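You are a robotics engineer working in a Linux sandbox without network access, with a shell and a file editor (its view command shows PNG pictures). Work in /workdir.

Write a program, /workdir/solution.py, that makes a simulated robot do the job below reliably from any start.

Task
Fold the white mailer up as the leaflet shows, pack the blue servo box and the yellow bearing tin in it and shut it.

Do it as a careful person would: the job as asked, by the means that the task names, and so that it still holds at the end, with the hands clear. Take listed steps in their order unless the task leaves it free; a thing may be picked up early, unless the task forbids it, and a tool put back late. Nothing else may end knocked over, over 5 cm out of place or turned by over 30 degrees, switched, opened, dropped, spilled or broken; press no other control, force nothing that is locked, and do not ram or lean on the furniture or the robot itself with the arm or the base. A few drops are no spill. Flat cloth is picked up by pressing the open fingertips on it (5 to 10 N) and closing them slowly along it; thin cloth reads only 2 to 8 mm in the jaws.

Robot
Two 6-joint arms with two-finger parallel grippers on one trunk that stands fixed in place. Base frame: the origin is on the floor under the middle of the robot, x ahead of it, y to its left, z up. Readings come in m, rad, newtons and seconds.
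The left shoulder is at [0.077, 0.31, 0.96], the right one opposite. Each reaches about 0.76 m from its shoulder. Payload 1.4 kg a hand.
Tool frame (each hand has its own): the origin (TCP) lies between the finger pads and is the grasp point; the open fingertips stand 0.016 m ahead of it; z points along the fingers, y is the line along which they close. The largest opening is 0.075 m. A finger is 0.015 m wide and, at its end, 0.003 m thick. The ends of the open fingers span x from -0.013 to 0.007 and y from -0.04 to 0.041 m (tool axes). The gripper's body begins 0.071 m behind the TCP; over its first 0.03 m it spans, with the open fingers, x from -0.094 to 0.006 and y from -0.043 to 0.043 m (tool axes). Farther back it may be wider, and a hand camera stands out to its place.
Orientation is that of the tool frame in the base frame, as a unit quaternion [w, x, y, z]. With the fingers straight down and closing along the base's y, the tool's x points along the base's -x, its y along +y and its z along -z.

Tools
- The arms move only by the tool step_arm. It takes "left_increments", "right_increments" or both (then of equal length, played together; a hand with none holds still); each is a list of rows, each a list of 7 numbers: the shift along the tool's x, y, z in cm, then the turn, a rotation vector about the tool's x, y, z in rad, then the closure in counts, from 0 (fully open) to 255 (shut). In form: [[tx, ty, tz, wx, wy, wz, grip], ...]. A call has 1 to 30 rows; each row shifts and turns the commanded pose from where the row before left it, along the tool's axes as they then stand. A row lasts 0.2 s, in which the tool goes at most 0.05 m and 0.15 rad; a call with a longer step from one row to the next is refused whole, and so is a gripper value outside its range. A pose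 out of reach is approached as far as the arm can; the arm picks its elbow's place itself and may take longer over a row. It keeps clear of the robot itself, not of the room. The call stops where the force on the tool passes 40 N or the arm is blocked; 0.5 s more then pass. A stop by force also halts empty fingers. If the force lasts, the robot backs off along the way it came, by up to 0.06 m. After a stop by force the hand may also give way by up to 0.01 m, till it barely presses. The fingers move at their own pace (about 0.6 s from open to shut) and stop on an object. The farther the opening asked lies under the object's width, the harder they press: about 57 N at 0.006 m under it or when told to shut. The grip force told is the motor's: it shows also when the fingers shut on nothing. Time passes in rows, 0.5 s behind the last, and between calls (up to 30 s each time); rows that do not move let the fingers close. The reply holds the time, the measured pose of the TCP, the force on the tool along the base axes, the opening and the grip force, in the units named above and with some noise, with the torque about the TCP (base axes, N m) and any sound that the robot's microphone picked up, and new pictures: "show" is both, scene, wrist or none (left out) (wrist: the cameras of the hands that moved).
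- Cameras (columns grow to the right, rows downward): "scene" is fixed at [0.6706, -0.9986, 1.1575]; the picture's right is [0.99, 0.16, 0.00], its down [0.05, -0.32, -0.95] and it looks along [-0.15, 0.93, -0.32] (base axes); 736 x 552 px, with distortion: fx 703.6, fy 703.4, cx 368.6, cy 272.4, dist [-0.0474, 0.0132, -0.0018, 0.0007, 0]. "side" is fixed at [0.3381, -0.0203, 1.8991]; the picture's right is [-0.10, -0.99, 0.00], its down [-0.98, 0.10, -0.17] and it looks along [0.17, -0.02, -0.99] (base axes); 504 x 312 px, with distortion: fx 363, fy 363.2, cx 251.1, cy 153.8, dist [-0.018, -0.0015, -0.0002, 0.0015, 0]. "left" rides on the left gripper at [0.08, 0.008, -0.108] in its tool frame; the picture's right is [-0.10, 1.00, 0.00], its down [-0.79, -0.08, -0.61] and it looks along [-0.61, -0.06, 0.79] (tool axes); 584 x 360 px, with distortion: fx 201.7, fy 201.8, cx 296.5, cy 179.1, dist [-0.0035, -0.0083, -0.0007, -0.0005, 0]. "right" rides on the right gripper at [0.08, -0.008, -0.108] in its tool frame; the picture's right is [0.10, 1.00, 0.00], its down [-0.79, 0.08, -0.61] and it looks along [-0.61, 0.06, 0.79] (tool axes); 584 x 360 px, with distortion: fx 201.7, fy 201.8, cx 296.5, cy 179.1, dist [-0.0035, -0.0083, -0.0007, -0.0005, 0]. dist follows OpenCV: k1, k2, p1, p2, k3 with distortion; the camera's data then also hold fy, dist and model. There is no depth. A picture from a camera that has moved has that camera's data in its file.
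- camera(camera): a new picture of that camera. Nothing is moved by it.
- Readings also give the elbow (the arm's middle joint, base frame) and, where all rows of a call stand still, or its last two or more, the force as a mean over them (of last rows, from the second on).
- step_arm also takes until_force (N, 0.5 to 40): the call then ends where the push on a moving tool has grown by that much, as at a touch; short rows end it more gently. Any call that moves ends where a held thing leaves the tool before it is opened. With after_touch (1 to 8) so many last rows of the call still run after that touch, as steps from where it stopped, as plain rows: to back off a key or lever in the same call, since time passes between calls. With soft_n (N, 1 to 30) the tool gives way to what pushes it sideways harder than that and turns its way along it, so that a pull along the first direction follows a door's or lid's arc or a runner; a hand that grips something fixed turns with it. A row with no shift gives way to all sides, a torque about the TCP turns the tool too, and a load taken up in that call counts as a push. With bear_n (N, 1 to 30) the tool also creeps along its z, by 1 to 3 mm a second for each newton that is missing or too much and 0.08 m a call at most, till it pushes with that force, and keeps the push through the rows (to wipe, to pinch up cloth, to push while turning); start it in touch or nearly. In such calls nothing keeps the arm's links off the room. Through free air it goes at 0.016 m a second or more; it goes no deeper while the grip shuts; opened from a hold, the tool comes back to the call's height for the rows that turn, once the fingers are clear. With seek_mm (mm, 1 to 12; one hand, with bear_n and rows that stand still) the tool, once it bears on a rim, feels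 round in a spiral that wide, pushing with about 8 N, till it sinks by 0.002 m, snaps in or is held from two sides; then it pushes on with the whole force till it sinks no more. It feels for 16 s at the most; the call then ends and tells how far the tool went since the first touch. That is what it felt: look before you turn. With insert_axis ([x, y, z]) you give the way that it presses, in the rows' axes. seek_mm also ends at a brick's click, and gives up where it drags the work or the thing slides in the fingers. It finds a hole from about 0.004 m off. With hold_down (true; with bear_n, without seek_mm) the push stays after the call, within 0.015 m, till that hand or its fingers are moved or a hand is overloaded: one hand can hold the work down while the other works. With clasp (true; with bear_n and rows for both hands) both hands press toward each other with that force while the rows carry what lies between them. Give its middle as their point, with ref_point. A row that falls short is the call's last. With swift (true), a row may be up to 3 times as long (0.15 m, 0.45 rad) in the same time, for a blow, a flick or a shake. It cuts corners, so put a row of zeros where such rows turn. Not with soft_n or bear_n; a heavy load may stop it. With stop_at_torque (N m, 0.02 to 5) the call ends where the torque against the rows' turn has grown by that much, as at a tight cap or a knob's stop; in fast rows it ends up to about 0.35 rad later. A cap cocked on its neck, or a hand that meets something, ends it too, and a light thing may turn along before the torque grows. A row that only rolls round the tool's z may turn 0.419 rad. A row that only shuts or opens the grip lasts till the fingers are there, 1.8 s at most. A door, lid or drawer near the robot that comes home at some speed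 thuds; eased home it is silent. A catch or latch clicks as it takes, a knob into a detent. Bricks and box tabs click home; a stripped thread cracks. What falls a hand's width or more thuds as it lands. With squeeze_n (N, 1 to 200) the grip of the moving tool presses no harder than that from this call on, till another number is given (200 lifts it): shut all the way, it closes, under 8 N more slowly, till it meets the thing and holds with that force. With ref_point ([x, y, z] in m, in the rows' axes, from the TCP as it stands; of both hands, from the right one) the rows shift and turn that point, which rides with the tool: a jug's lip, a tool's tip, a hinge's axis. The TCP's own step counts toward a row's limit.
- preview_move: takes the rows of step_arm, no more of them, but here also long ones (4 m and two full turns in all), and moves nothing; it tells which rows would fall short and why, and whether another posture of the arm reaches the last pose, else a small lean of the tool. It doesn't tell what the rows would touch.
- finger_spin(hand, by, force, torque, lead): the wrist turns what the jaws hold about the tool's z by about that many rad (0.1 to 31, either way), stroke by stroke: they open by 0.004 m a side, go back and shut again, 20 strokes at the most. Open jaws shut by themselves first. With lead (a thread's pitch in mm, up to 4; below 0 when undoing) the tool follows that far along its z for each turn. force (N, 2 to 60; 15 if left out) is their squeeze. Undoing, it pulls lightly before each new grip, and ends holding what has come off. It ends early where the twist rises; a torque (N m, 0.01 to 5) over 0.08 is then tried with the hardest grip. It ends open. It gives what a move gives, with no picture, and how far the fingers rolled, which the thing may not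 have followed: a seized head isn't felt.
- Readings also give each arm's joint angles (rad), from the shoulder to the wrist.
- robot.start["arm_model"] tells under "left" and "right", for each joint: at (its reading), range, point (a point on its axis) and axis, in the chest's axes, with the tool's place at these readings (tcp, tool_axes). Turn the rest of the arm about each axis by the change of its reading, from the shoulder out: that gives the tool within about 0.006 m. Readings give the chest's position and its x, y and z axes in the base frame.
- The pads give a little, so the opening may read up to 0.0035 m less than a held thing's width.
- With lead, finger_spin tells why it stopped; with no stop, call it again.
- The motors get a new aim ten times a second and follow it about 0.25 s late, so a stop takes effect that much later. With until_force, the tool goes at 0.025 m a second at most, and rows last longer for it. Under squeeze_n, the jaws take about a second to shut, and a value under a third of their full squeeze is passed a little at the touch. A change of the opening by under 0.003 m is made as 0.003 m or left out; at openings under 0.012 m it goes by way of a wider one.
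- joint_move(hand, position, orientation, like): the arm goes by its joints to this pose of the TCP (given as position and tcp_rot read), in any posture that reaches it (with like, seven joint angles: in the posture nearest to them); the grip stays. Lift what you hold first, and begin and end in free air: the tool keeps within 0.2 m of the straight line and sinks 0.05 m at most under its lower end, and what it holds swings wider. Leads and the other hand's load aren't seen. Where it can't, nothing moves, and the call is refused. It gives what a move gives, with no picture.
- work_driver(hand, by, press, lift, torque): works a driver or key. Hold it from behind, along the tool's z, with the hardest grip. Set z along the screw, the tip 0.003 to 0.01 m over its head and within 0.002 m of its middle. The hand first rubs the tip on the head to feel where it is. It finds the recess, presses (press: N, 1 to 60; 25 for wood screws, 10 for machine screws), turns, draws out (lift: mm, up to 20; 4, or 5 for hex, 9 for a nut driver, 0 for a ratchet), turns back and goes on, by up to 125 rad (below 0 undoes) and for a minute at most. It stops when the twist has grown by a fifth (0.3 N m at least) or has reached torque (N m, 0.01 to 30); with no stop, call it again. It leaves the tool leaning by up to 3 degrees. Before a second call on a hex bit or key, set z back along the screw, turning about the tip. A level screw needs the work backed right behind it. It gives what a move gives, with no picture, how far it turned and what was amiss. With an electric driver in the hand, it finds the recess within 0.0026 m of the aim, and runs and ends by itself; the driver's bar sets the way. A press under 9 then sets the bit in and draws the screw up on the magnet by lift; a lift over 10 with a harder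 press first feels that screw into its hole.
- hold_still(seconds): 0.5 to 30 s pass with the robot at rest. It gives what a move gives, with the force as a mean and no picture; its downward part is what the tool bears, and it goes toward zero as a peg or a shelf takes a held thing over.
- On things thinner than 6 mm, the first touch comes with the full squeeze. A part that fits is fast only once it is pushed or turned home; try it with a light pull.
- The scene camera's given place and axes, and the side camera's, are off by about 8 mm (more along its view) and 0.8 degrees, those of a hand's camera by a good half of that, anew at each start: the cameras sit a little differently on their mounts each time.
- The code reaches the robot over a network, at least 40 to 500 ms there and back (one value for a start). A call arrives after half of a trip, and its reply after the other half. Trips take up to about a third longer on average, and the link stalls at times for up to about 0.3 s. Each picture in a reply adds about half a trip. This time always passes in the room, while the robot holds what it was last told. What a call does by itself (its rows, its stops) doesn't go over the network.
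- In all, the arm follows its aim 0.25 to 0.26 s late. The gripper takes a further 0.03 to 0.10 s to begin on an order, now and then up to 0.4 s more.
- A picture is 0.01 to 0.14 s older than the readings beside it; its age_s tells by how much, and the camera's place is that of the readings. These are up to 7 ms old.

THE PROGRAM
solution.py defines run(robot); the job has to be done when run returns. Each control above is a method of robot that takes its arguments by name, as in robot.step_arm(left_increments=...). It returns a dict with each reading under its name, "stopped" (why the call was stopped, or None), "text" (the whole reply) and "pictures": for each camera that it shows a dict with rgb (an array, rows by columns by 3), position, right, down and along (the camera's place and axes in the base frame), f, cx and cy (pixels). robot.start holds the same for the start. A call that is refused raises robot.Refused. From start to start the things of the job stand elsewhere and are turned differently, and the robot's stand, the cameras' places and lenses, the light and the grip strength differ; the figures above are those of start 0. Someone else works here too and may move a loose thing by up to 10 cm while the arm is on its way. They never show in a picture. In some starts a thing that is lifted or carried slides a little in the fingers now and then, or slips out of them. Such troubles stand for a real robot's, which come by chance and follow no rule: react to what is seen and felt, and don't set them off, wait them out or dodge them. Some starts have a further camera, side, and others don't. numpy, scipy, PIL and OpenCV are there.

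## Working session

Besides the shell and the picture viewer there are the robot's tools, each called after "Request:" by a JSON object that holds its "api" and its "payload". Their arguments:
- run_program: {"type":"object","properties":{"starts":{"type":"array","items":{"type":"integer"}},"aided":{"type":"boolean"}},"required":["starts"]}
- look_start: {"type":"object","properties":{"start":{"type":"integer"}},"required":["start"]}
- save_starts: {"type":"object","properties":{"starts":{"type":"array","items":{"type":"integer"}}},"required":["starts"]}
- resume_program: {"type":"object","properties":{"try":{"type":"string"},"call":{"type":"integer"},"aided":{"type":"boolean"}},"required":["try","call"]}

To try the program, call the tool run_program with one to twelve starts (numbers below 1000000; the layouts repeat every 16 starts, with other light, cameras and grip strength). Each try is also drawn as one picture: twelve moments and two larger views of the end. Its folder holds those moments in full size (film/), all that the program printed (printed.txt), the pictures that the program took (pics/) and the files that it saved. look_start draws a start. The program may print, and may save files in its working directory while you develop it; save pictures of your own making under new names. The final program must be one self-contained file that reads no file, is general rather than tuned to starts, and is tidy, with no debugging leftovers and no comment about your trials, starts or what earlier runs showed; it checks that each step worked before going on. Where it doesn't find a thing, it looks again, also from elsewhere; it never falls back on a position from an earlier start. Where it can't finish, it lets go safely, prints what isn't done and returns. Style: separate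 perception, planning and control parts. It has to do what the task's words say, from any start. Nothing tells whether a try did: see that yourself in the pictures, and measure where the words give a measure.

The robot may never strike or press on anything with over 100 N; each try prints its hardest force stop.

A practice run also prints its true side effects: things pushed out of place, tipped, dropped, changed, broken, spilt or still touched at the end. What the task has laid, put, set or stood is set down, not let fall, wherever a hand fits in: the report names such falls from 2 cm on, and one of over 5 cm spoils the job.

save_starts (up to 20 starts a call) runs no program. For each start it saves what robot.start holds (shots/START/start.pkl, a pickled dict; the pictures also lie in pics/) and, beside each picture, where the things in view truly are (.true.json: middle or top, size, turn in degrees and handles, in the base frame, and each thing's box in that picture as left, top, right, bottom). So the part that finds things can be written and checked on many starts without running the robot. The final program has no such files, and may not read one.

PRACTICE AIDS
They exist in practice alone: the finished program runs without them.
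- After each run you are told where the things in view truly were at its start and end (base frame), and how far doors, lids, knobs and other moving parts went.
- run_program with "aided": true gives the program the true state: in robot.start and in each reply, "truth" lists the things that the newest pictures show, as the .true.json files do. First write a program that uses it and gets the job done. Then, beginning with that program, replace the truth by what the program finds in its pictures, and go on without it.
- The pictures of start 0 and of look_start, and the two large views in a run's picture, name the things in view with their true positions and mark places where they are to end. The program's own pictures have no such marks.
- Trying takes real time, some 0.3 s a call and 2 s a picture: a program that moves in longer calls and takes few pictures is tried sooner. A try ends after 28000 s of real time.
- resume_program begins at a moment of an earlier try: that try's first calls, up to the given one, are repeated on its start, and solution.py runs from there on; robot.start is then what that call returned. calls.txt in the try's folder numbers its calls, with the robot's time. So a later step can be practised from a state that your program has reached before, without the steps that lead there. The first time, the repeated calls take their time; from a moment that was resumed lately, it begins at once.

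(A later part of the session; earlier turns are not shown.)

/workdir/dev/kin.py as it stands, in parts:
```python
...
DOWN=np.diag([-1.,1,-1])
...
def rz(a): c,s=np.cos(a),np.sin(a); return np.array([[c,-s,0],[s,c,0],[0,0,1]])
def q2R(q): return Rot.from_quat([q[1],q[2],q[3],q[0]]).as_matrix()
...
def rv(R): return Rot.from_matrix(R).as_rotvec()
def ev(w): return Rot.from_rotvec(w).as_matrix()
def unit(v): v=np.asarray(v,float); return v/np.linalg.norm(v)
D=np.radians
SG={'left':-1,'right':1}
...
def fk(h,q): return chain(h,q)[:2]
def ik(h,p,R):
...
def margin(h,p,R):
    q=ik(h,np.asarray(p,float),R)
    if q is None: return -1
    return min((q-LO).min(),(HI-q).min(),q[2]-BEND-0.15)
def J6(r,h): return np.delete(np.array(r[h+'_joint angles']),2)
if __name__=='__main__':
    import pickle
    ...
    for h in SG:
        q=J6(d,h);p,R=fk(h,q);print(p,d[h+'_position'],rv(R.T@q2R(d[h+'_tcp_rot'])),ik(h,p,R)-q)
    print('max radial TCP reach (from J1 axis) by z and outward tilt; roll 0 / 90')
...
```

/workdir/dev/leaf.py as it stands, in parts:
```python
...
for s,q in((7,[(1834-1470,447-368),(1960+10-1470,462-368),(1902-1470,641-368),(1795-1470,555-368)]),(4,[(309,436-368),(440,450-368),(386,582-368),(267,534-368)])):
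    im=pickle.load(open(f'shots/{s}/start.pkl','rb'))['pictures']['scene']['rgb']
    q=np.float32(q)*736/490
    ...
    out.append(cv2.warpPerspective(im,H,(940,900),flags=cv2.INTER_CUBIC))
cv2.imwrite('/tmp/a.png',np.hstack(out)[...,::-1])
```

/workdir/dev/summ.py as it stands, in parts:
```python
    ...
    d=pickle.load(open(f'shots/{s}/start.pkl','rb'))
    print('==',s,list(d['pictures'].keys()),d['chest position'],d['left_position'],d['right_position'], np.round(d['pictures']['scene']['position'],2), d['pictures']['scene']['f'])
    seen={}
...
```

```bash
cd /workdir && cat > dev/bot.py <<'E'
import numpy as np, pickle, os, sys, time
from kin import *
class Bot:
    def __init__(s,robot):
        s.r=robot;s.st=robot.start;s.f=open('log.txt','w');s.n=0;s.shots=[]
        s.cmd={h:(np.array(s.st[h+'_position']),q2R(s.st[h+'_tcp_rot'])) for h in SG}
        s.grip={h:(0 if s.st[h+'_gripper_width']>0.07 else 255) for h in SG}
    def log(s,*a): print(*a,file=s.f,flush=True)
    def pose(s,h): return fk(h,J6(s.st,h)) if 0 else (np.array(s.st[h+'_position']),q2R(s.st[h+'_tcp_rot']))
    def F(s,h): return np.array(s.st[h+'_contact_force'])
    def call(s,name,**k):
        r=getattr(s.r,name)(**k);s.n+=1
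        if 'left_position' in r: s.st=r
        return r
    def report(s,hs,tag=''):
        extra=[l for l in s.st['text'].split('\n') if not any(l.startswith(k) for k in('left_','right_','chest','time_s','left joints allow','right joints allow'))]
        for h in hs:
            p,R=s.pose(h);c=s.cmd[h]
            s.log(f'#{s.n} t={s.st["time_s"]} {tag} {h[0]} p',np.round(p*1000,1),'e',np.round((p-c[0])*1000,1),'r',np.round(np.degrees(rv(R@c[1].T)),1),'F',s.F(h),'w',s.st[h+'_gripper_width'],s.st['stopped'] or '',*extra)
    def go(s,tag='',step=0.03,rs=0.12,pause=0,grip=None,**k):
        ways={h:k.pop(h) for h in SG if h in k}
        ways={h:(w if isinstance(w,list) else [w]) for h,w in ways.items()}
        if grip: s.grip.update(grip)
        rows={h:[] for h in ways}
        for i in range(max(map(len,ways.values()))):
            tg={h:w[min(i,len(w)-1)] for h,w in ways.items()}
            n=max(1,*[int(np.ceil(max(np.linalg.norm(tg[h][0]-s.cmd[h][0])/step,np.linalg.norm(rv(s.cmd[h][1].T@tg[h][1]))/rs))) for h in ways])
            for h in ways:
                p,R=s.cmd[h];w=rv(R.T@tg[h][1])/n;d=(np.asarray(tg[h][0])-p)/n
                for j in range(n):
                    rows[h].append([*(R.T@d*100),*w,s.grip[h]]);R=R@ev(w)
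                    if margin(h,p+d*(j+1),R)<0: s.log('!! unreachable',h,p+d*(j+1),ik(h,p+d*(j+1),R))
                s.cmd[h]=(np.asarray(tg[h][0],float),tg[h][1])
        for h in ways: rows[h]+=[[0,0,0,0,0,0,s.grip[h]]]*pause
        N=len(next(iter(rows.values())))
        for a in range(0,N,30):
            r=s.call('step_arm',**{h+'_increments':[[float(x) for x in row] for row in rows[h][a:a+30]] for h in ways},**k)
            if r['stopped']: break
        s.report(ways,tag)
        return r
    def shot(s,c,tag=''):
        r=s.call('camera',camera=c)
        s.shots.append(dict(tag=tag,cam=c,pic=r['pictures'][c],truth=r.get('truth'),st={k:v for k,v in s.st.items() if k not in('pictures','text')},cmd=dict(s.cmd)))
        return r['pictures'][c]
    def save(s): pickle.dump(s.shots,open('shots.pkl','wb'))
E
cat > solution.py <<'E'
import sys,os
sys.path.insert(0,'/workdir/dev')
from bot import *
def run(robot):
    b=Bot(robot);b.log(os.getcwd(), robot.start.keys())
    h='right'
    b.go(right=(np.array([0.38,-0.2,0.9]),DOWN))
    for i in range(3): b.go('zero',right=b.cmd[h],pause=2)
    for i in range(6): b.go('1mm',right=(b.cmd[h][0]+[0,0,-0.001],DOWN))
    for i in range(6): b.go('1mm',right=(b.cmd[h][0]+[0,0,0.001],DOWN))
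    for i in range(6): b.go('2mm',right=(b.cmd[h][0]+[0,0.002,0],DOWN))
    for i in range(6): b.go('2mm',right=(b.cmd[h][0]+[0,-0.002,0],DOWN))
    b.go(right=(np.array([0.38,-0.12,0.78]),DOWN),grip={h:255})
    for i in range(14): b.go('press',right=(b.cmd[h][0]+[0,0,-0.003],DOWN),pause=2)
    for i in range(2): b.go('zero',right=b.cmd[h],pause=2)
    b.shot('right');b.shot('scene')
    for i in range(5): b.go('release',right=(b.cmd[h][0]+[0,0,0.006],DOWN),pause=2)
    b.go('until',right=(b.cmd[h][0]+[0,0,-0.05],DOWN),until_force=4,step=0.004)
    b.go('zero',right=b.cmd[h],pause=2)
    b.go('up',right=(b.cmd[h][0]+[0,0,0.05],DOWN))
    b.save()
E
```

```text
(no output)
```

Request:
{"api": "run_program", "payload": {"starts": [1]}}

```text
start 1: the program ran to its end; ended at 59 s after 55 calls; force stops 0; side effects: none; picture: runs/003_start1/film.png
truly, at the start (base frame, m): white mailer middle [0.379, -0.068, 0.741], turned -93.0 degrees; blue servo box middle [0.455, 0.297, 0.75], turned -53.0 degrees; white mailer inside top [0.383, -0.068, 0.743], turned -93.0 degrees; yellow bearing tin middle [0.441, -0.378, 0.748], turned 55.0 degrees; white mailer left front ear middle [0.301, 0.056, 0.741], turned to -0.0 degrees (shut 90.0, open 0.0); white mailer left outer wall middle [0.386, 0.06, 0.741], turned to -0.0 degrees (shut 90.0, open 0.0); white mailer left wall top middle [0.387, 0.093, 0.741], turned to 0.0 degrees (shut 90.0, open 0.0); white mailer left inner wall middle [0.389, 0.125, 0.741], turned to 0.0 degrees (shut 90.0, open 0.0); white mailer front wall middle [0.293, -0.063, 0.741], turned to 0.0 degrees (shut 90.0, open 0.0); white mailer left back ear middle [0.47, 0.047, 0.741], turned to 0.0 degrees (shut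 90.0, open 0.0); white mailer back wall middle [0.465, -0.073, 0.741], turned to -0.0 degrees (shut 90.0, open 0.0); white mailer right front ear middle [0.287, -0.183, 0.741], turned to -0.0 degrees (shut 90.0, open 0.0); white mailer right inner wall middle [0.368, -0.261, 0.741], turned to 0.0 degrees (shut 90.0, open 0.0); white mailer right outer wall middle [0.371, -0.196, 0.741], turned to -0.0 degrees (shut 90.0, open 0.0); white mailer left lid wing middle [0.556, 0.031, 0.741], turned to 0.0 degrees (shut 90.0, open 0.0); white mailer right wall top middle [0.37, -0.229, 0.741], turned to 0.0 degrees (shut 90.0, open 0.0)
truly, at the end (base frame, m): white mailer middle [0.379, -0.068, 0.741], turned -93.0 degrees; blue servo box middle [0.455, 0.297, 0.75], turned -53.0 degrees; white mailer inside top [0.383, -0.068, 0.743], turned -93.0 degrees; yellow bearing tin middle [0.441, -0.378, 0.748], turned 55.0 degrees; white mailer right outer wall middle [0.371, -0.196, 0.742], turned to 0.0 degrees (shut 90.0, open 0.0); white mailer right back ear middle [0.456, -0.192, 0.742], turned to 0.0 degrees (shut 90.0, open 0.0); white mailer right wall top middle [0.37, -0.229, 0.742], turned to -0.0 degrees (shut 90.0, open 0.0); white mailer back wall middle [0.465, -0.073, 0.742], turned to 0.0 degrees (shut 90.0, open 0.0); white mailer right front ear middle [0.287, -0.183, 0.742], turned to 0.0 degrees (shut 90.0, open 0.0); white mailer front wall middle [0.293, -0.063, 0.742], turned to 0.0 degrees (shut 90.0, open 0.0); white mailer right inner wall middle [0.368, -0.261, 0.742], turned to -0.0 degrees (shut 90.0, open 0.0); white mailer right lid wing middle [0.544, -0.186, 0.742], turned to 0.0 degrees (shut 90.0, open 0.0); white mailer lid middle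 [0.549, -0.077, 0.742], turned to -0.0 degrees (shut 90.0, open 0.0); white mailer left outer wall middle [0.386, 0.06, 0.742], turned to 0.0 degrees (shut 90.0, open 0.0); white mailer left back ear middle [0.47, 0.047, 0.742], turned to 0.0 degrees (shut 90.0, open 0.0); white mailer left front ear middle [0.301, 0.056, 0.742], turned to 0.0 degrees (shut 90.0, open 0.0)
truly, parts that move: white mailer left front ear turns from 90 (shut) to 0 (open) degrees: -0 at the start, -0 to -0 on the way, 0 at the end; white mailer left outer wall turns from 90 (shut) to 0 (open) degrees: -0 at the start, -0 to -0 on the way, 0 at the end; white mailer left wall top turns from 90 (shut) to 0 (open) degrees: 0 at the start, 0 to 0 on the way, 0 at the end; white mailer left inner wall turns from 90 (shut) to 0 (open) degrees: 0 at the start, 0 to 0 on the way, 0 at the end; white mailer front wall turns from 90 (shut) to 0 (open) degrees: 0 at the start, 0 to 0 on the way, 0 at the end; white mailer left back ear turns from 90 (shut) to 0 (open) degrees: 0 at the start, 0 to 0 on the way, 0 at the end; white mailer back wall turns from 90 (shut) to 0 (open) degrees: -0 at the start, -0 to -0 on the way, 0 at the end; white mailer right front ear turns from 90 (shut) to 0 (open) degrees: -0 at the start, -0 to -0 on the way, 0 at the end
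```

```bash
cd /workdir; ls runs/003_start1; cut -c1-190 runs/003_start1/log.txt | sed 's/  */ /g' | awk 'NR==1{print substr($0,1,80);next}{print}'
```

```text
calls.txt
film
film.png
log.txt
pics
printed.txt
shots.pkl
solution.py
/workdir/runs/003_start1 dict_keys(['stopped', 'text', 'time_s', 'left_position'
#1 t=3.2 r p [ 378.8 -200.8 900.2] e [-1.2 -0.8 0.2] r [ 0.5 -0.3 0. ] F [-3.6 -1.2 -0.2] w 0.075 
#2 t=4.5 zero r p [ 378.9 -200.7 900.2] e [-1.1 -0.7 0.2] r [ 0.5 -0.3 0.1] F [-3.1 -1.7 -0.4] w 0.075 
#3 t=5.8 zero r p [ 379. -200.6 900.3] e [-1. -0.6 0.3] r [ 0.5 -0.3 0.1] F [-2.8 -0.3 -0.7] w 0.075 
#4 t=7.0 zero r p [ 379. -200.6 900.3] e [-1. -0.6 0.3] r [ 0.5 -0.3 0.1] F [-1.8 -1.5 -0.8] w 0.075 
#5 t=7.8 1mm r p [ 379.1 -200.6 900.3] e [-0.9 -0.6 1.3] r [ 0.5 -0.3 0.1] F [-2.1 -1.1 -0.6] w 0.075 
#6 t=8.7 1mm r p [ 379.1 -200.3 899.9] e [-0.9 -0.3 1.9] r [ 0.5 -0.3 0. ] F [-2.8 -1.1 0.1] w 0.075 
#7 t=9.5 1mm r p [ 379.3 -200.3 899.7] e [-0.7 -0.3 2.7] r [ 0.5 -0.3 0. ] F [-1.5 -0.9 -0.2] w 0.075 
#8 t=10.3 1mm r p [ 380.3 -200.2 899.5] e [ 0.3 -0.2 3.5] r [ 0.5 -0.5 0. ] F [-0.8 -0.5 1. ] w 0.075 
#9 t=11.2 1mm r p [ 380.4 -199.9 899.2] e [0.4 0.1 4.2] r [ 0.5 -0.5 0. ] F [-0.9 -1. 0.5] w 0.075 
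#10 t=12.0 1mm r p [ 380.7 -199.5 898.6] e [0.7 0.5 4.6] r [ 0.5 -0.6 0. ] F [ 0.5 -1. 1.6] w 0.075 
#11 t=12.8 1mm r p [ 380.7 -199.5 898.6] e [0.7 0.5 3.6] r [ 0.5 -0.6 0. ] F [-0.7 -0.1 1.3] w 0.075 
#12 t=13.7 1mm r p [ 380.6 -200. 898.7] e [0.6 0. 2.7] r [ 0.5 -0.6 0. ] F [1.2 0. 0.6] w 0.075 
#13 t=14.5 1mm r p [ 380.5 -199.8 898.8] e [0.5 0.2 1.8] r [ 0.5 -0.6 0. ] F [ 1.5 -0.2 -0.4] w 0.075 
#14 t=15.3 1mm r p [ 380. -200. 898.7] e [0. 0. 0.7] r [ 0.5 -0.3 0. ] F [ 0.1 -0.9 0.5] w 0.075 
#15 t=16.1 1mm r p [ 379.6 -200.4 898.8] e [-0.4 -0.4 -0.2] r [ 0.5 -0.3 0. ] F [-2.4 -0.1 -0.5] w 0.075 
#16 t=17.0 1mm r p [ 378.5 -200.2 899.3] e [-1.5 -0.2 -0.7] r [ 0.3 -0.1 0. ] F [-2.6 -0.4 0.2] w 0.075 
#17 t=17.8 2mm r p [ 378.1 -199.9 900.6] e [-1.9 -1.9 0.6] r [0.2 0.1 0. ] F [-4.9 -0.8 -1.2] w 0.075 
#18 t=18.6 2mm r p [ 379.9 -197.2 901.2] e [-0.1 -1.2 1.2] r [ 0.3 -0.2 0. ] F [-3.5 -0.9 -0.3] w 0.075 
#19 t=19.4 2mm r p [ 379.9 -194.7 900.6] e [-0.1 -0.7 0.6] r [ 0.3 -0.1 0.1] F [-3.7 -1.7 -0.8] w 0.075 
#20 t=20.4 2mm r p [ 379.9 -193.6 901.1] e [-0.1 -1.6 1.1] r [ 0.3 -0.1 0.1] F [-2.4 -1.5 -0.8] w 0.075 
#21 t=21.2 2mm r p [ 379.2 -191.1 901.1] e [-0.8 -1.1 1.1] r [ 0.3 -0.1 0.1] F [-2.3 -1.3 -1.2] w 0.075 
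#22 t=22.0 2mm r p [ 379.8 -188.5 901.2] e [-0.2 -0.5 1.2] r [ 0.3 -0.1 0.1] F [-3.4 -0.8 -0.9] w 0.075 
#23 t=22.9 2mm r p [ 380.3 -189.2 901.2] e [0.3 0.8 1.2] r [ 0.3 -0.2 0. ] F [-1. -0.3 0.6] w 0.075 
#24 t=23.7 2mm r p [ 380.8 -190.4 901.3] e [0.8 1.6 1.3] r [ 0.3 -0.2 -0.2] F [2.2 0.9 0.4] w 0.075 
#25 t=24.5 2mm r p [ 380.1 -191.4 900.9] e [0.1 2.6 0.9] r [ 0.3 -0.1 0. ] F [-2.1 -0.2 0.4] w 0.075 
#26 t=25.3 2mm r p [ 380.9 -192.9 901. ] e [0.9 3.1 1. ] r [ 0.3 -0.1 0. ] F [0.9 0.7 0.8] w 0.075 
#27 t=26.2 2mm r p [ 381.2 -195.6 901.1] e [1.2 2.4 1.1] r [ 0.3 -0.1 0. ] F [1.8 1.1 0.9] w 0.075 
#28 t=27.0 2mm r p [ 380.3 -198.1 899.7] e [ 0.3 1.9 -0.3] r [0.2 0.2 0. ] F [-1.1 0.5 0.4] w 0.075 
#29 t=28.6 r p [ 379.6 -123.5 782.7] e [-0.4 -3.5 2.7] r [ 0.2 0.1 -0.1] F [-2.7 -1.8 1.1] w 0.0 
#30 t=29.9 press r p [ 379.7 -123.1 780. ] e [-0.3 -3.1 3. ] r [ 0.1 0.2 -0.1] F [-3. -1.6 1.6] w 0.0 
#31 t=31.1 press r p [ 380.2 -122.8 777.5] e [ 0.2 -2.8 3.5] r [ 0.2 0.1 -0.1] F [-2.2 -0.8 0.3] w 0.0 
#32 t=32.3 press r p [ 381. -121.7 775. ] e [ 1. -1.7 4. ] r [ 0.3 -0.1 -0.1] F [-0.8 -1.5 1.2] w 0.0 
#33 t=33.5 press r p [ 382.3 -121.3 772.5] e [ 2.3 -1.3 4.5] r [ 0.5 -0.3 -0.1] F [-1. -0.4 1.9] w 0.0 
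#34 t=34.8 press r p [ 382.6 -120.6 770.2] e [ 2.6 -0.6 5.2] r [ 0.3 -0.5 -0.1] F [-0.1 -0.6 1.2] w 0.0 
#35 t=36.0 press r p [ 381.9 -121. 766.2] e [ 1.9 -1. 4.2] r [ 0.3 -0.1 -0.1] F [-0.1 -0.4 -0.5] w 0.0 
#36 t=37.2 press r p [ 382.9 -120.3 764. ] e [ 2.9 -0.3 5. ] r [ 0.3 -0.3 -0.1] F [-0.9 -0.7 1.2] w 0.0 
#37 t=38.5 press r p [ 383. -120.3 760.9] e [ 3. -0.3 4.9] r [ 0.3 -0.3 -0.1] F [-0.3 0.4 0.1] w 0.0 
#38 t=39.7 press r p [ 383.3 -120.3 757.5] e [ 3.3 -0.3 4.5] r [ 0.5 -0.3 -0.1] F [ 0.1 -0.1 1.1] w 0.0 
#39 t=40.9 press r p [ 383.5 -119.8 756.9] e [3.5 0.2 6.9] r [ 0.5 -0.5 -0.1] F [ 0.2 -0.3 2.8] w 0.0 
#40 t=42.1 press r p [ 383.6 -119.9 756.6] e [3.6 0.1 9.6] r [ 0.5 -0.5 -0.1] F [-0.4 -1.7 4.9] w 0.0 
#41 t=43.4 press r p [ 383.5 -120. 756.5] e [ 3.5 0. 12.5] r [ 0.5 -0.5 -0.1] F [-2.2 -1.3 5.1] w 0.0 
#42 t=44.6 press r p [ 383.6 -120.2 756.3] e [ 3.6 -0.2 15.3] r [ 0.5 -0.5 -0.1] F [-0.8 -0.2 7. ] w 0.0 
#43 t=45.8 press r p [ 383.5 -120. 756. ] e [ 3.5 0. 18. ] r [ 0.5 -0.5 -0.1] F [-1.6 -1.7 8.5] w 0.0 
#44 t=47.0 zero r p [ 383.5 -120. 756. ] e [ 3.5 0. 18. ] r [ 0.5 -0.5 -0.1] F [-1.5 -1.5 9.3] w 0.0 
#45 t=48.3 zero r p [ 383.5 -120. 756. ] e [ 3.5 0. 18. ] r [ 0.5 -0.5 -0.1] F [-1.8 -1.1 8.4] w 0.0 
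#48 t=49.9 release r p [ 383.5 -120. 756.4] e [ 3.5 0. 12.4] r [ 0.5 -0.5 -0.1] F [-1.6 -0.9 5.3] w 0.0 
#49 t=51.1 release r p [ 383.5 -120.2 756.9] e [ 3.5 -0.2 6.9] r [ 0.5 -0.3 -0.1] F [0.4 0.1 3.4] w 0.0 
#50 t=52.5 release r p [ 383.3 -120.5 757.3] e [ 3.3 -0.5 1.3] r [ 0.5 -0.3 -0.1] F [ 0.3 -0.1 2.3] w 0.0 
#51 t=53.7 release r p [ 380.8 -121.3 758.3] e [ 0.8 -1.3 -3.7] r [ 0.2 0.2 -0.1] F [ 0.4 0.2 -0.6] w 0.0 
#52 t=54.9 release r p [ 377.3 -122.8 761.2] e [-2.7 -2.8 -6.8] r [-0.2 1. -0.1] F [ 1.1 0.4 -2.1] w 0.0 
#53 t=56.8 until r p [ 383.8 -120.2 757.6] e [ 3.8 -0.2 39.6] r [ 0.5 -0.3 -0.1] F [ 0.3 -0.5 0.4] w 0.0 stopped in row 6 (right hand): the force on the tool changed by as much as was aske
#54 t=58.0 zero r p [ 383.8 -120.2 757.6] e [ 3.8 -0.2 39.6] r [ 0.5 -0.3 -0.1] F [ 0.2 -0.6 0.1] w 0.0 
#55 t=59.1 up r p [ 378.3 -122.5 801.7] e [-1.7 -2.5 33.7] r [ 0.1 0.3 -0.1] F [ 0.3 -0.4 -1.5] w 0.0 
```

```bash
cd /workdir && cat > solution.py <<'E'
import sys,os
sys.path.insert(0,'/workdir/dev')
from bot import *
def run(robot):
    b=Bot(robot)
    rng=np.random.default_rng(1)
    park={'left':(np.array([0.25,0.42,0.98]),DOWN),'right':(np.array([0.25,-0.42,0.98]),DOWN)}
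    b.go(**park,grip={'left':0,'right':0})
    b.shot('side','park');b.shot('scene','park')
    for h in SG:
        s=SG[h];n=0
        while n<16:
            p=np.array([rng.uniform(0.3,0.5),rng.uniform(-0.2,0.08),rng.uniform(0.8,0.92)])
            a=np.arctan2(p[1]+0.3*s,p[0]-0.06)
            R=rz(a)@ry(D(rng.uniform(-35,25)))@rx(D(rng.uniform(-40,40)))@rz(D(rng.uniform(-100,100)))@DOWN
            if margin(h,p,R)<0.1: continue
            cp=p+R@[0.08,0,-0.108];al=R@[-.61,0,.79];hit=cp+al*(0.74-cp[2])/al[2]
            if al[2]>-0.7 or np.linalg.norm(hit[:2]-[0.42,-0.07])>0.13: continue
            p0,R0=b.cmd[h]
            if min(margin(h,p0+(p-p0)*t,R0@ev(t*rv(R0.T@R))) for t in np.linspace(0.05,1,20))<0.03: continue
            b.go(**{h:(p,R)},grip={h:255*(n%2)},pause=2);b.shot(h);n+=1
        p0,R0=b.cmd[h]
        b.go(**{h:[(np.array([0.35,-0.2*s,0.9]),DOWN),park[h]]})
    b.save()
E
```

```text
(no output)
```

Request:
{"api": "run_program", "payload": {"starts": [1]}}

```text
start 1: the program ran to its end; ended at 117 s after 69 calls; force stops 0; side effects: none; picture: runs/004_start1/film.png
truly, at the start (base frame, m): white mailer middle [0.379, -0.068, 0.741], turned -93.0 degrees; blue servo box middle [0.455, 0.297, 0.75], turned -53.0 degrees; white mailer inside top [0.383, -0.068, 0.743], turned -93.0 degrees; yellow bearing tin middle [0.441, -0.378, 0.748], turned 55.0 degrees; white mailer left front ear middle [0.301, 0.056, 0.741], turned to -0.0 degrees (shut 90.0, open 0.0); white mailer left outer wall middle [0.386, 0.06, 0.741], turned to -0.0 degrees (shut 90.0, open 0.0); white mailer left wall top middle [0.387, 0.093, 0.741], turned to 0.0 degrees (shut 90.0, open 0.0); white mailer left inner wall middle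 [0.389, 0.125, 0.741], turned to 0.0 degrees (shut 90.0, open 0.0); white mailer front wall middle [0.293, -0.063, 0.741], turned to 0.0 degrees (shut 90.0, open 0.0); white mailer left back ear middle [0.47, 0.047, 0.741], turned to 0.0 degrees (shut 90.0, open 0.0); white mailer back wall middle [0.465, -0.073, 0.741], turned to -0.0 degrees (shut 90.0, open 0.0); white mailer right front ear middle [0.287, -0.183, 0.741], turned to -0.0 degrees (shut 90.0, open 0.0); white mailer right inner wall middle [0.368, -0.261, 0.741], turned to 0.0 degrees (shut 90.0, open 0.0); white mailer right outer wall middle [0.371, -0.196, 0.741], turned to -0.0 degrees (shut 90.0, open 0.0); white mailer left lid wing middle [0.556, 0.031, 0.741], turned to 0.0 degrees (shut 90.0, open 0.0); white mailer right wall top middle [0.37, -0.229, 0.741], turned to 0.0 degrees (shut 90.0, open 0.0)
truly, at the end (base frame, m): white mailer middle [0.379, -0.068, 0.741], turned -93.0 degrees; blue servo box middle [0.455, 0.297, 0.75], turned -53.0 degrees; white mailer inside top [0.383, -0.068, 0.743], turned -93.0 degrees; yellow bearing tin middle [0.441, -0.378, 0.748], turned 55.0 degrees; white mailer right inner wall middle [0.368, -0.261, 0.741], turned to 0.0 degrees (shut 90.0, open 0.0); white mailer right wall top middle [0.37, -0.229, 0.741], turned to 0.0 degrees (shut 90.0, open 0.0); white mailer right front ear middle [0.287, -0.183, 0.741], turned to -0.0 degrees (shut 90.0, open 0.0); white mailer right outer wall middle [0.371, -0.196, 0.741], turned to -0.0 degrees (shut 90.0, open 0.0); white mailer right back ear middle [0.456, -0.192, 0.741], turned to 0.0 degrees (shut 90.0, open 0.0); white mailer left inner wall middle [0.389, 0.125, 0.741], turned to 0.0 degrees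 (shut 90.0, open 0.0); white mailer front wall middle [0.293, -0.063, 0.741], turned to 0.0 degrees (shut 90.0, open 0.0); white mailer left wall top middle [0.387, 0.093, 0.741], turned to 0.0 degrees (shut 90.0, open 0.0); white mailer right lid wing middle [0.544, -0.186, 0.741], turned to 0.0 degrees (shut 90.0, open 0.0); white mailer left front ear middle [0.301, 0.056, 0.741], turned to -0.0 degrees (shut 90.0, open 0.0)
truly, parts that move: white mailer left front ear turns from 90 (shut) to 0 (open) degrees: -0 at the start, -0 to -0 on the way, -0 at the end; white mailer left outer wall turns from 90 (shut) to 0 (open) degrees: -0 at the start, -0 to -0 on the way, -0 at the end; white mailer left wall top turns from 90 (shut) to 0 (open) degrees: 0 at the start, 0 to 0 on the way, 0 at the end; white mailer left inner wall turns from 90 (shut) to 0 (open) degrees: 0 at the start, 0 to 0 on the way, 0 at the end; white mailer front wall turns from 90 (shut) to 0 (open) degrees: 0 at the start, 0 to 0 on the way, 0 at the end; white mailer left back ear turns from 90 (shut) to 0 (open) degrees: 0 at the start, 0 to 0 on the way, 0 at the end; white mailer back wall turns from 90 (shut) to 0 (open) degrees: -0 at the start, -0 to -0 on the way, -0 at the end; white mailer right front ear turns from 90 (shut) to 0 (open) degrees: -0 at the start, -0 to -0 on the way, -0 at the end
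```

```bash
cd /workdir; cat > dev/mont.py <<'E'
import sys,cv2,numpy as np,glob,pickle
def mont(ims,cols,w,out='/tmp/a.png',labels=None):
    h=max(int(i.shape[0]*w/i.shape[1]) for i in ims);T=[]
    for k,i in enumerate(ims):
        t=np.zeros((h,w,3),np.uint8);hh=int(i.shape[0]*w/i.shape[1]);t[:hh]=cv2.resize(i,(w,hh),interpolation=cv2.INTER_AREA if w<i.shape[1] else cv2.INTER_CUBIC)
        if labels: cv2.putText(t,str(labels[k]),(4,16),0,0.5,(255,40,40),1,cv2.LINE_AA)
        T.append(t)
    while len(T)%cols: T.append(np.zeros_like(T[0]))
    cv2.imwrite(out,np.vstack([np.hstack(T[i:i+cols]) for i in range(0,len(T),cols)])[...,::-1])
def last(): return sorted(glob.glob('/workdir/runs/*'),key=lambda s:int(s.split('/')[-1].split('_')[0]))[-1]
if __name__=='__main__':
    S=pickle.load(open(last()+'/shots.pkl','rb'))
    idx=eval(sys.argv[3]) if len(sys.argv)>3 else range(len(S))
    mont([S[i]['pic']['rgb'] for i in idx],int(sys.argv[1]),int(sys.argv[2]),labels=[f'{i} {S[i]["tag"]}' for i in idx])
E
python3 dev/mont.py 3 584 "range(2,11)"; grep -E "!!|reach|stop" runs/004*/log.txt | head
```

```text
(no output)
```

View /tmp/a.png

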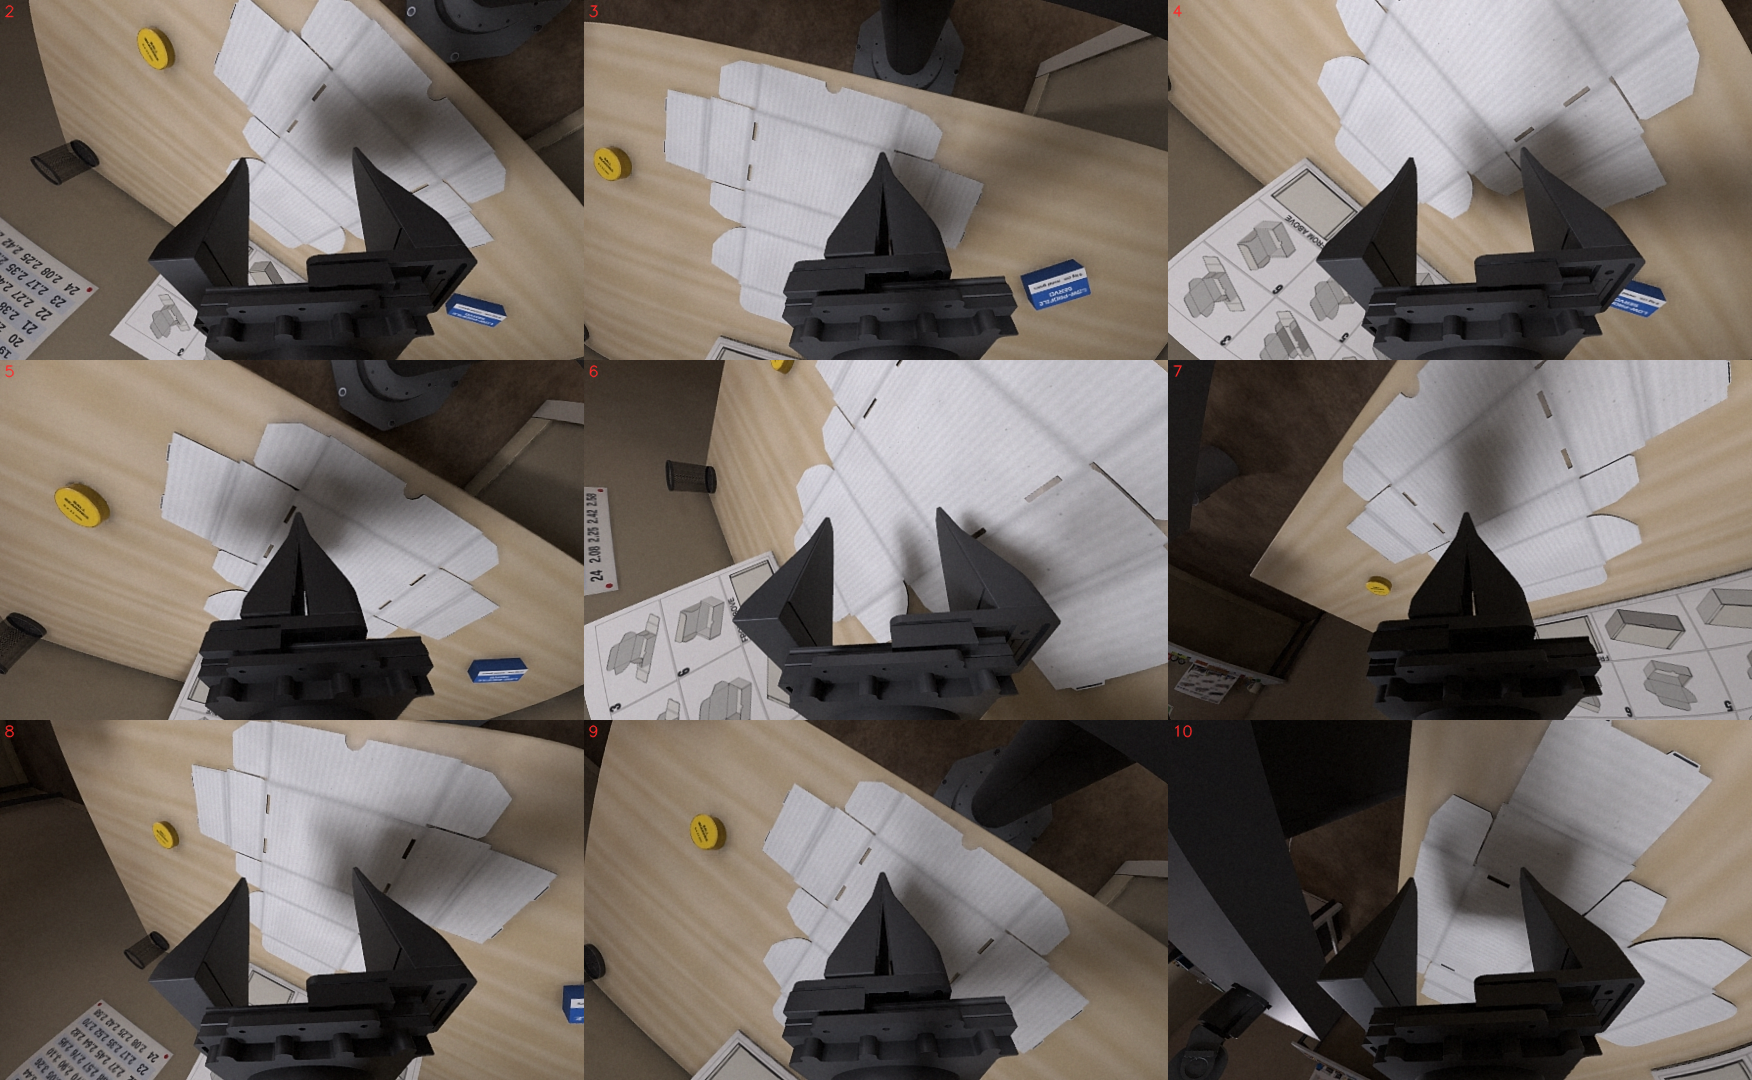

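```bash
cd /workdir; cat > dev/cam.py <<'E'
import numpy as np,cv2
from kin import *
class Cam:
    def __init__(s,p):
        s.rgb=p['rgb'];s.p=np.array(p['position'],float);R=np.array([p['right'],p['down'],p['along']],float).T
        u,_,v=np.linalg.svd(R);s.R=u@v
        s.f=np.array([p['f'],p.get('fy',p['f'])]);s.c=np.array([p['cx'],p['cy']]);s.d=np.array(p.get('dist',np.zeros(5)),float)
    def proj(s,X,p=None,R=None):
        Y=(X-(s.p if p is None else p))@(s.R if R is None else R);z=np.maximum(Y[...,2],1e-3);x=Y[...,0]/z;y=Y[...,1]/z
        r2=np.minimum(x*x+y*y,3.5);k1,k2,p1,p2,k3=s.d;g=1+r2*(k1+r2*(k2+r2*k3))
        return np.stack([x*g+2*p1*x*y+p2*(r2+2*x*x),y*g+p1*(r2+2*y*y)+2*p2*x*y],-1)*s.f+s.c
    def ray(s,uv):
        K=np.array([[s.f[0],0,s.c[0]],[0,s.f[1],s.c[1]],[0,0,1]])
        n=cv2.undistortPoints(np.asarray(uv,float).reshape(-1,1,2),K,s.d).reshape(-1,2)
        return np.c_[n,np.ones(len(n))]@s.R.T
    def sample(s,X,img=None):
        uv=s.proj(X).astype(np.float32);return cv2.remap(s.rgb if img is None else img,uv[...,0],uv[...,1],cv2.INTER_CUBIC)
def grid(c,yaw,res=0.0005,z=0.743,xr=(-.25,.25),yr=(-.15,.31)):
    x,y=np.meshgrid(np.arange(xr[0],xr[1],res),np.arange(yr[1],yr[0],-res))
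    return np.stack([x,y,0*x],-1)@rz(yaw).T+[c[0],c[1],z]
E
cat > dev/t1.py <<'E'
from cam import *
import pickle,glob,json
# average of the overhead pictures, aligned
acc=[];ref=None
for s in (10,0,5,8,11,9,15,13,3):
    d=pickle.load(open(f'/workdir/shots/{s}/start.pkl','rb'));m=[t for t in json.load(open(f'/workdir/shots/{s}/pics/000_side.true.json'))['things'] if t['name']=='white mailer'][0]
    im=Cam(d['pictures']['side']).sample(grid(m['centre'],D(m['yaw'])))
    acc.append(im)
S=pickle.load(open('/workdir/runs/004_start1/shots.pkl','rb'))
ims=[Cam(S[i]['pic']).sample(grid([.379,-.068],D(-93))) for i in (3,4,9)]
from mont import mont
mont(acc[:1]+ims,2,1000)
E
python3 dev/t1.py
```

```text
(no output)
```

View /tmp/a.png

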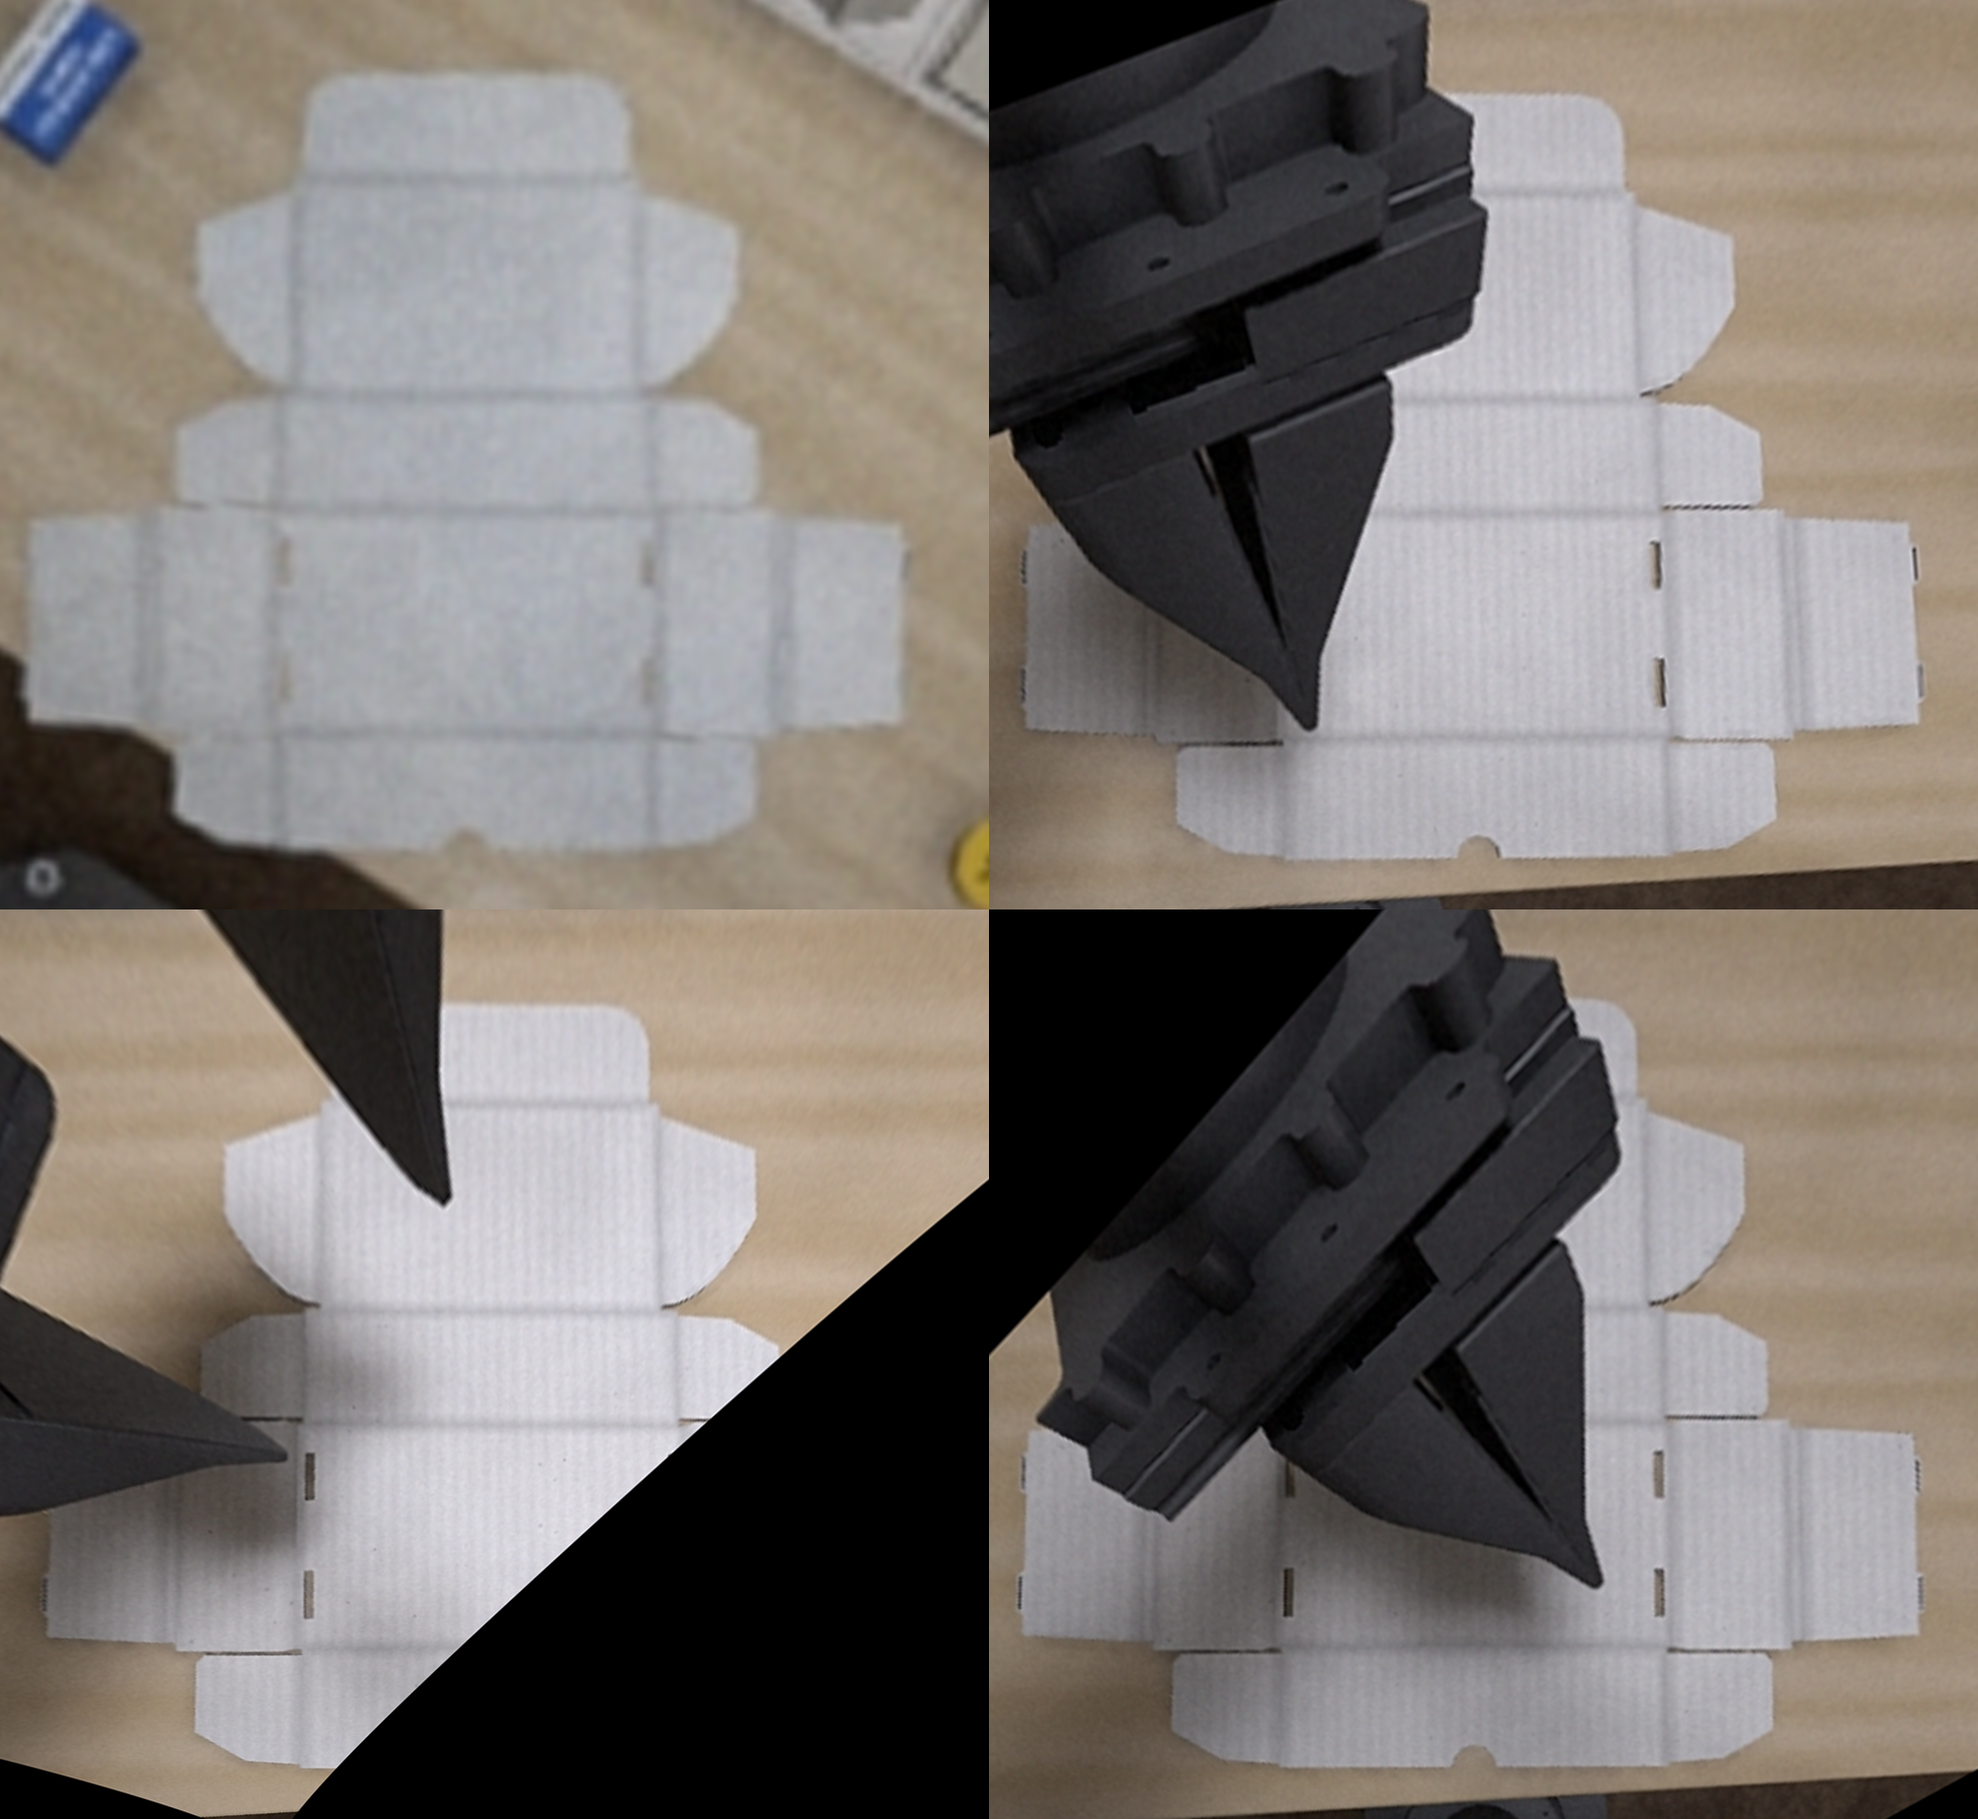

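```bash
cd /workdir && cat >> dev/bot.py <<'E'
def orient(z,x):
    z=unit(z);x=unit(np.asarray(x,float)-z*(z@x));return np.c_[x,np.cross(z,x),z]
TIP=np.array([0,0,0.016])
class Frame:
    def __init__(s,c,yaw,z=0.74): s.o=np.array([c[0],c[1],z]);s.R=rz(yaw)
    def P(s,*p): return s.o+s.R@np.array(p,float)/1000
    def T(s,p,R,tip=TIP): R=s.R@R;return (s.P(*p)-R@tip,R)
    def inv(s,p): return (p-s.o)@s.R*1000
def mailer(tr):
    if isinstance(tr,dict): tr=tr['things']
    m=[t for t in tr if t['name']=='white mailer'][0];return Frame(m['centre'],D(m['yaw']))
SHORT=lambda n:''.join(w[0] for w in n.replace('white mailer ','').split()).upper()
def angles(tr):
    if tr is None: return None
    if isinstance(tr,dict): tr=tr['things']
    return ' '.join(f'{SHORT(t["name"])}={t["now"]:.0f}' for t in sorted(tr,key=lambda t:t['name']) if 'now' in t)+' '+' '.join(f'{t["centre"]} {t["yaw"]} tilt {t["tilt"]}' for t in tr if t['name']=='white mailer')
E
cat > solution.py <<'E'
import sys,os
sys.path.insert(0,'/workdir/dev')
from bot import *
def run(robot):
    b=Bot(robot);M=mailer(robot.start['truth'])
    def look(tag,cams=('left',)):
        for c in cams: b.shot(c,tag)
        b.log(tag,angles(b.shots[-1]['truth']))
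    RL=orient([0.2,0,-1],[-1,0,0])
    b.go(left=M.T((-10,0,80),RL),right=M.T((260,0,150),orient([0,0,-1],[0,-1,0])),grip={'left':0,'right':0})
    b.go(left=M.T((-10,0,-15),RL),step=0.015,pause=2)
    b.log(angles(b.st.get('truth')))
    # open fingers, lower finger as a spatula
    t=D(55);R=orient([-np.sin(t),0,-np.cos(t)],[0,-1,0]);tip=np.array([0,np.sign(-R[2,1])*0.039,0.016])
    b.go(right=M.T((250,0,40),R,tip))
    b.go(right=M.T((245,0,-10),R,tip),step=0.01,pause=2);look('down')
    for x in(230,220,210,200,190,170):
        b.go(right=M.T((x,0,-8),R,tip),step=0.005,pause=1);look(f'x{x}');p,Q=b.pose('right');b.log(M.inv(p+Q@tip))
    for x,z in((170,20),(150,50),(120,70)):
        b.go(right=M.T((x,0,z),R,tip),step=0.01,pause=1);look(f'x{x}',('scene','left'))
    b.go(right=M.T((250,0,70),R,tip),step=0.02,pause=1);look('back',('scene','left'))
    b.save()
E
```

```text
(no output)
```

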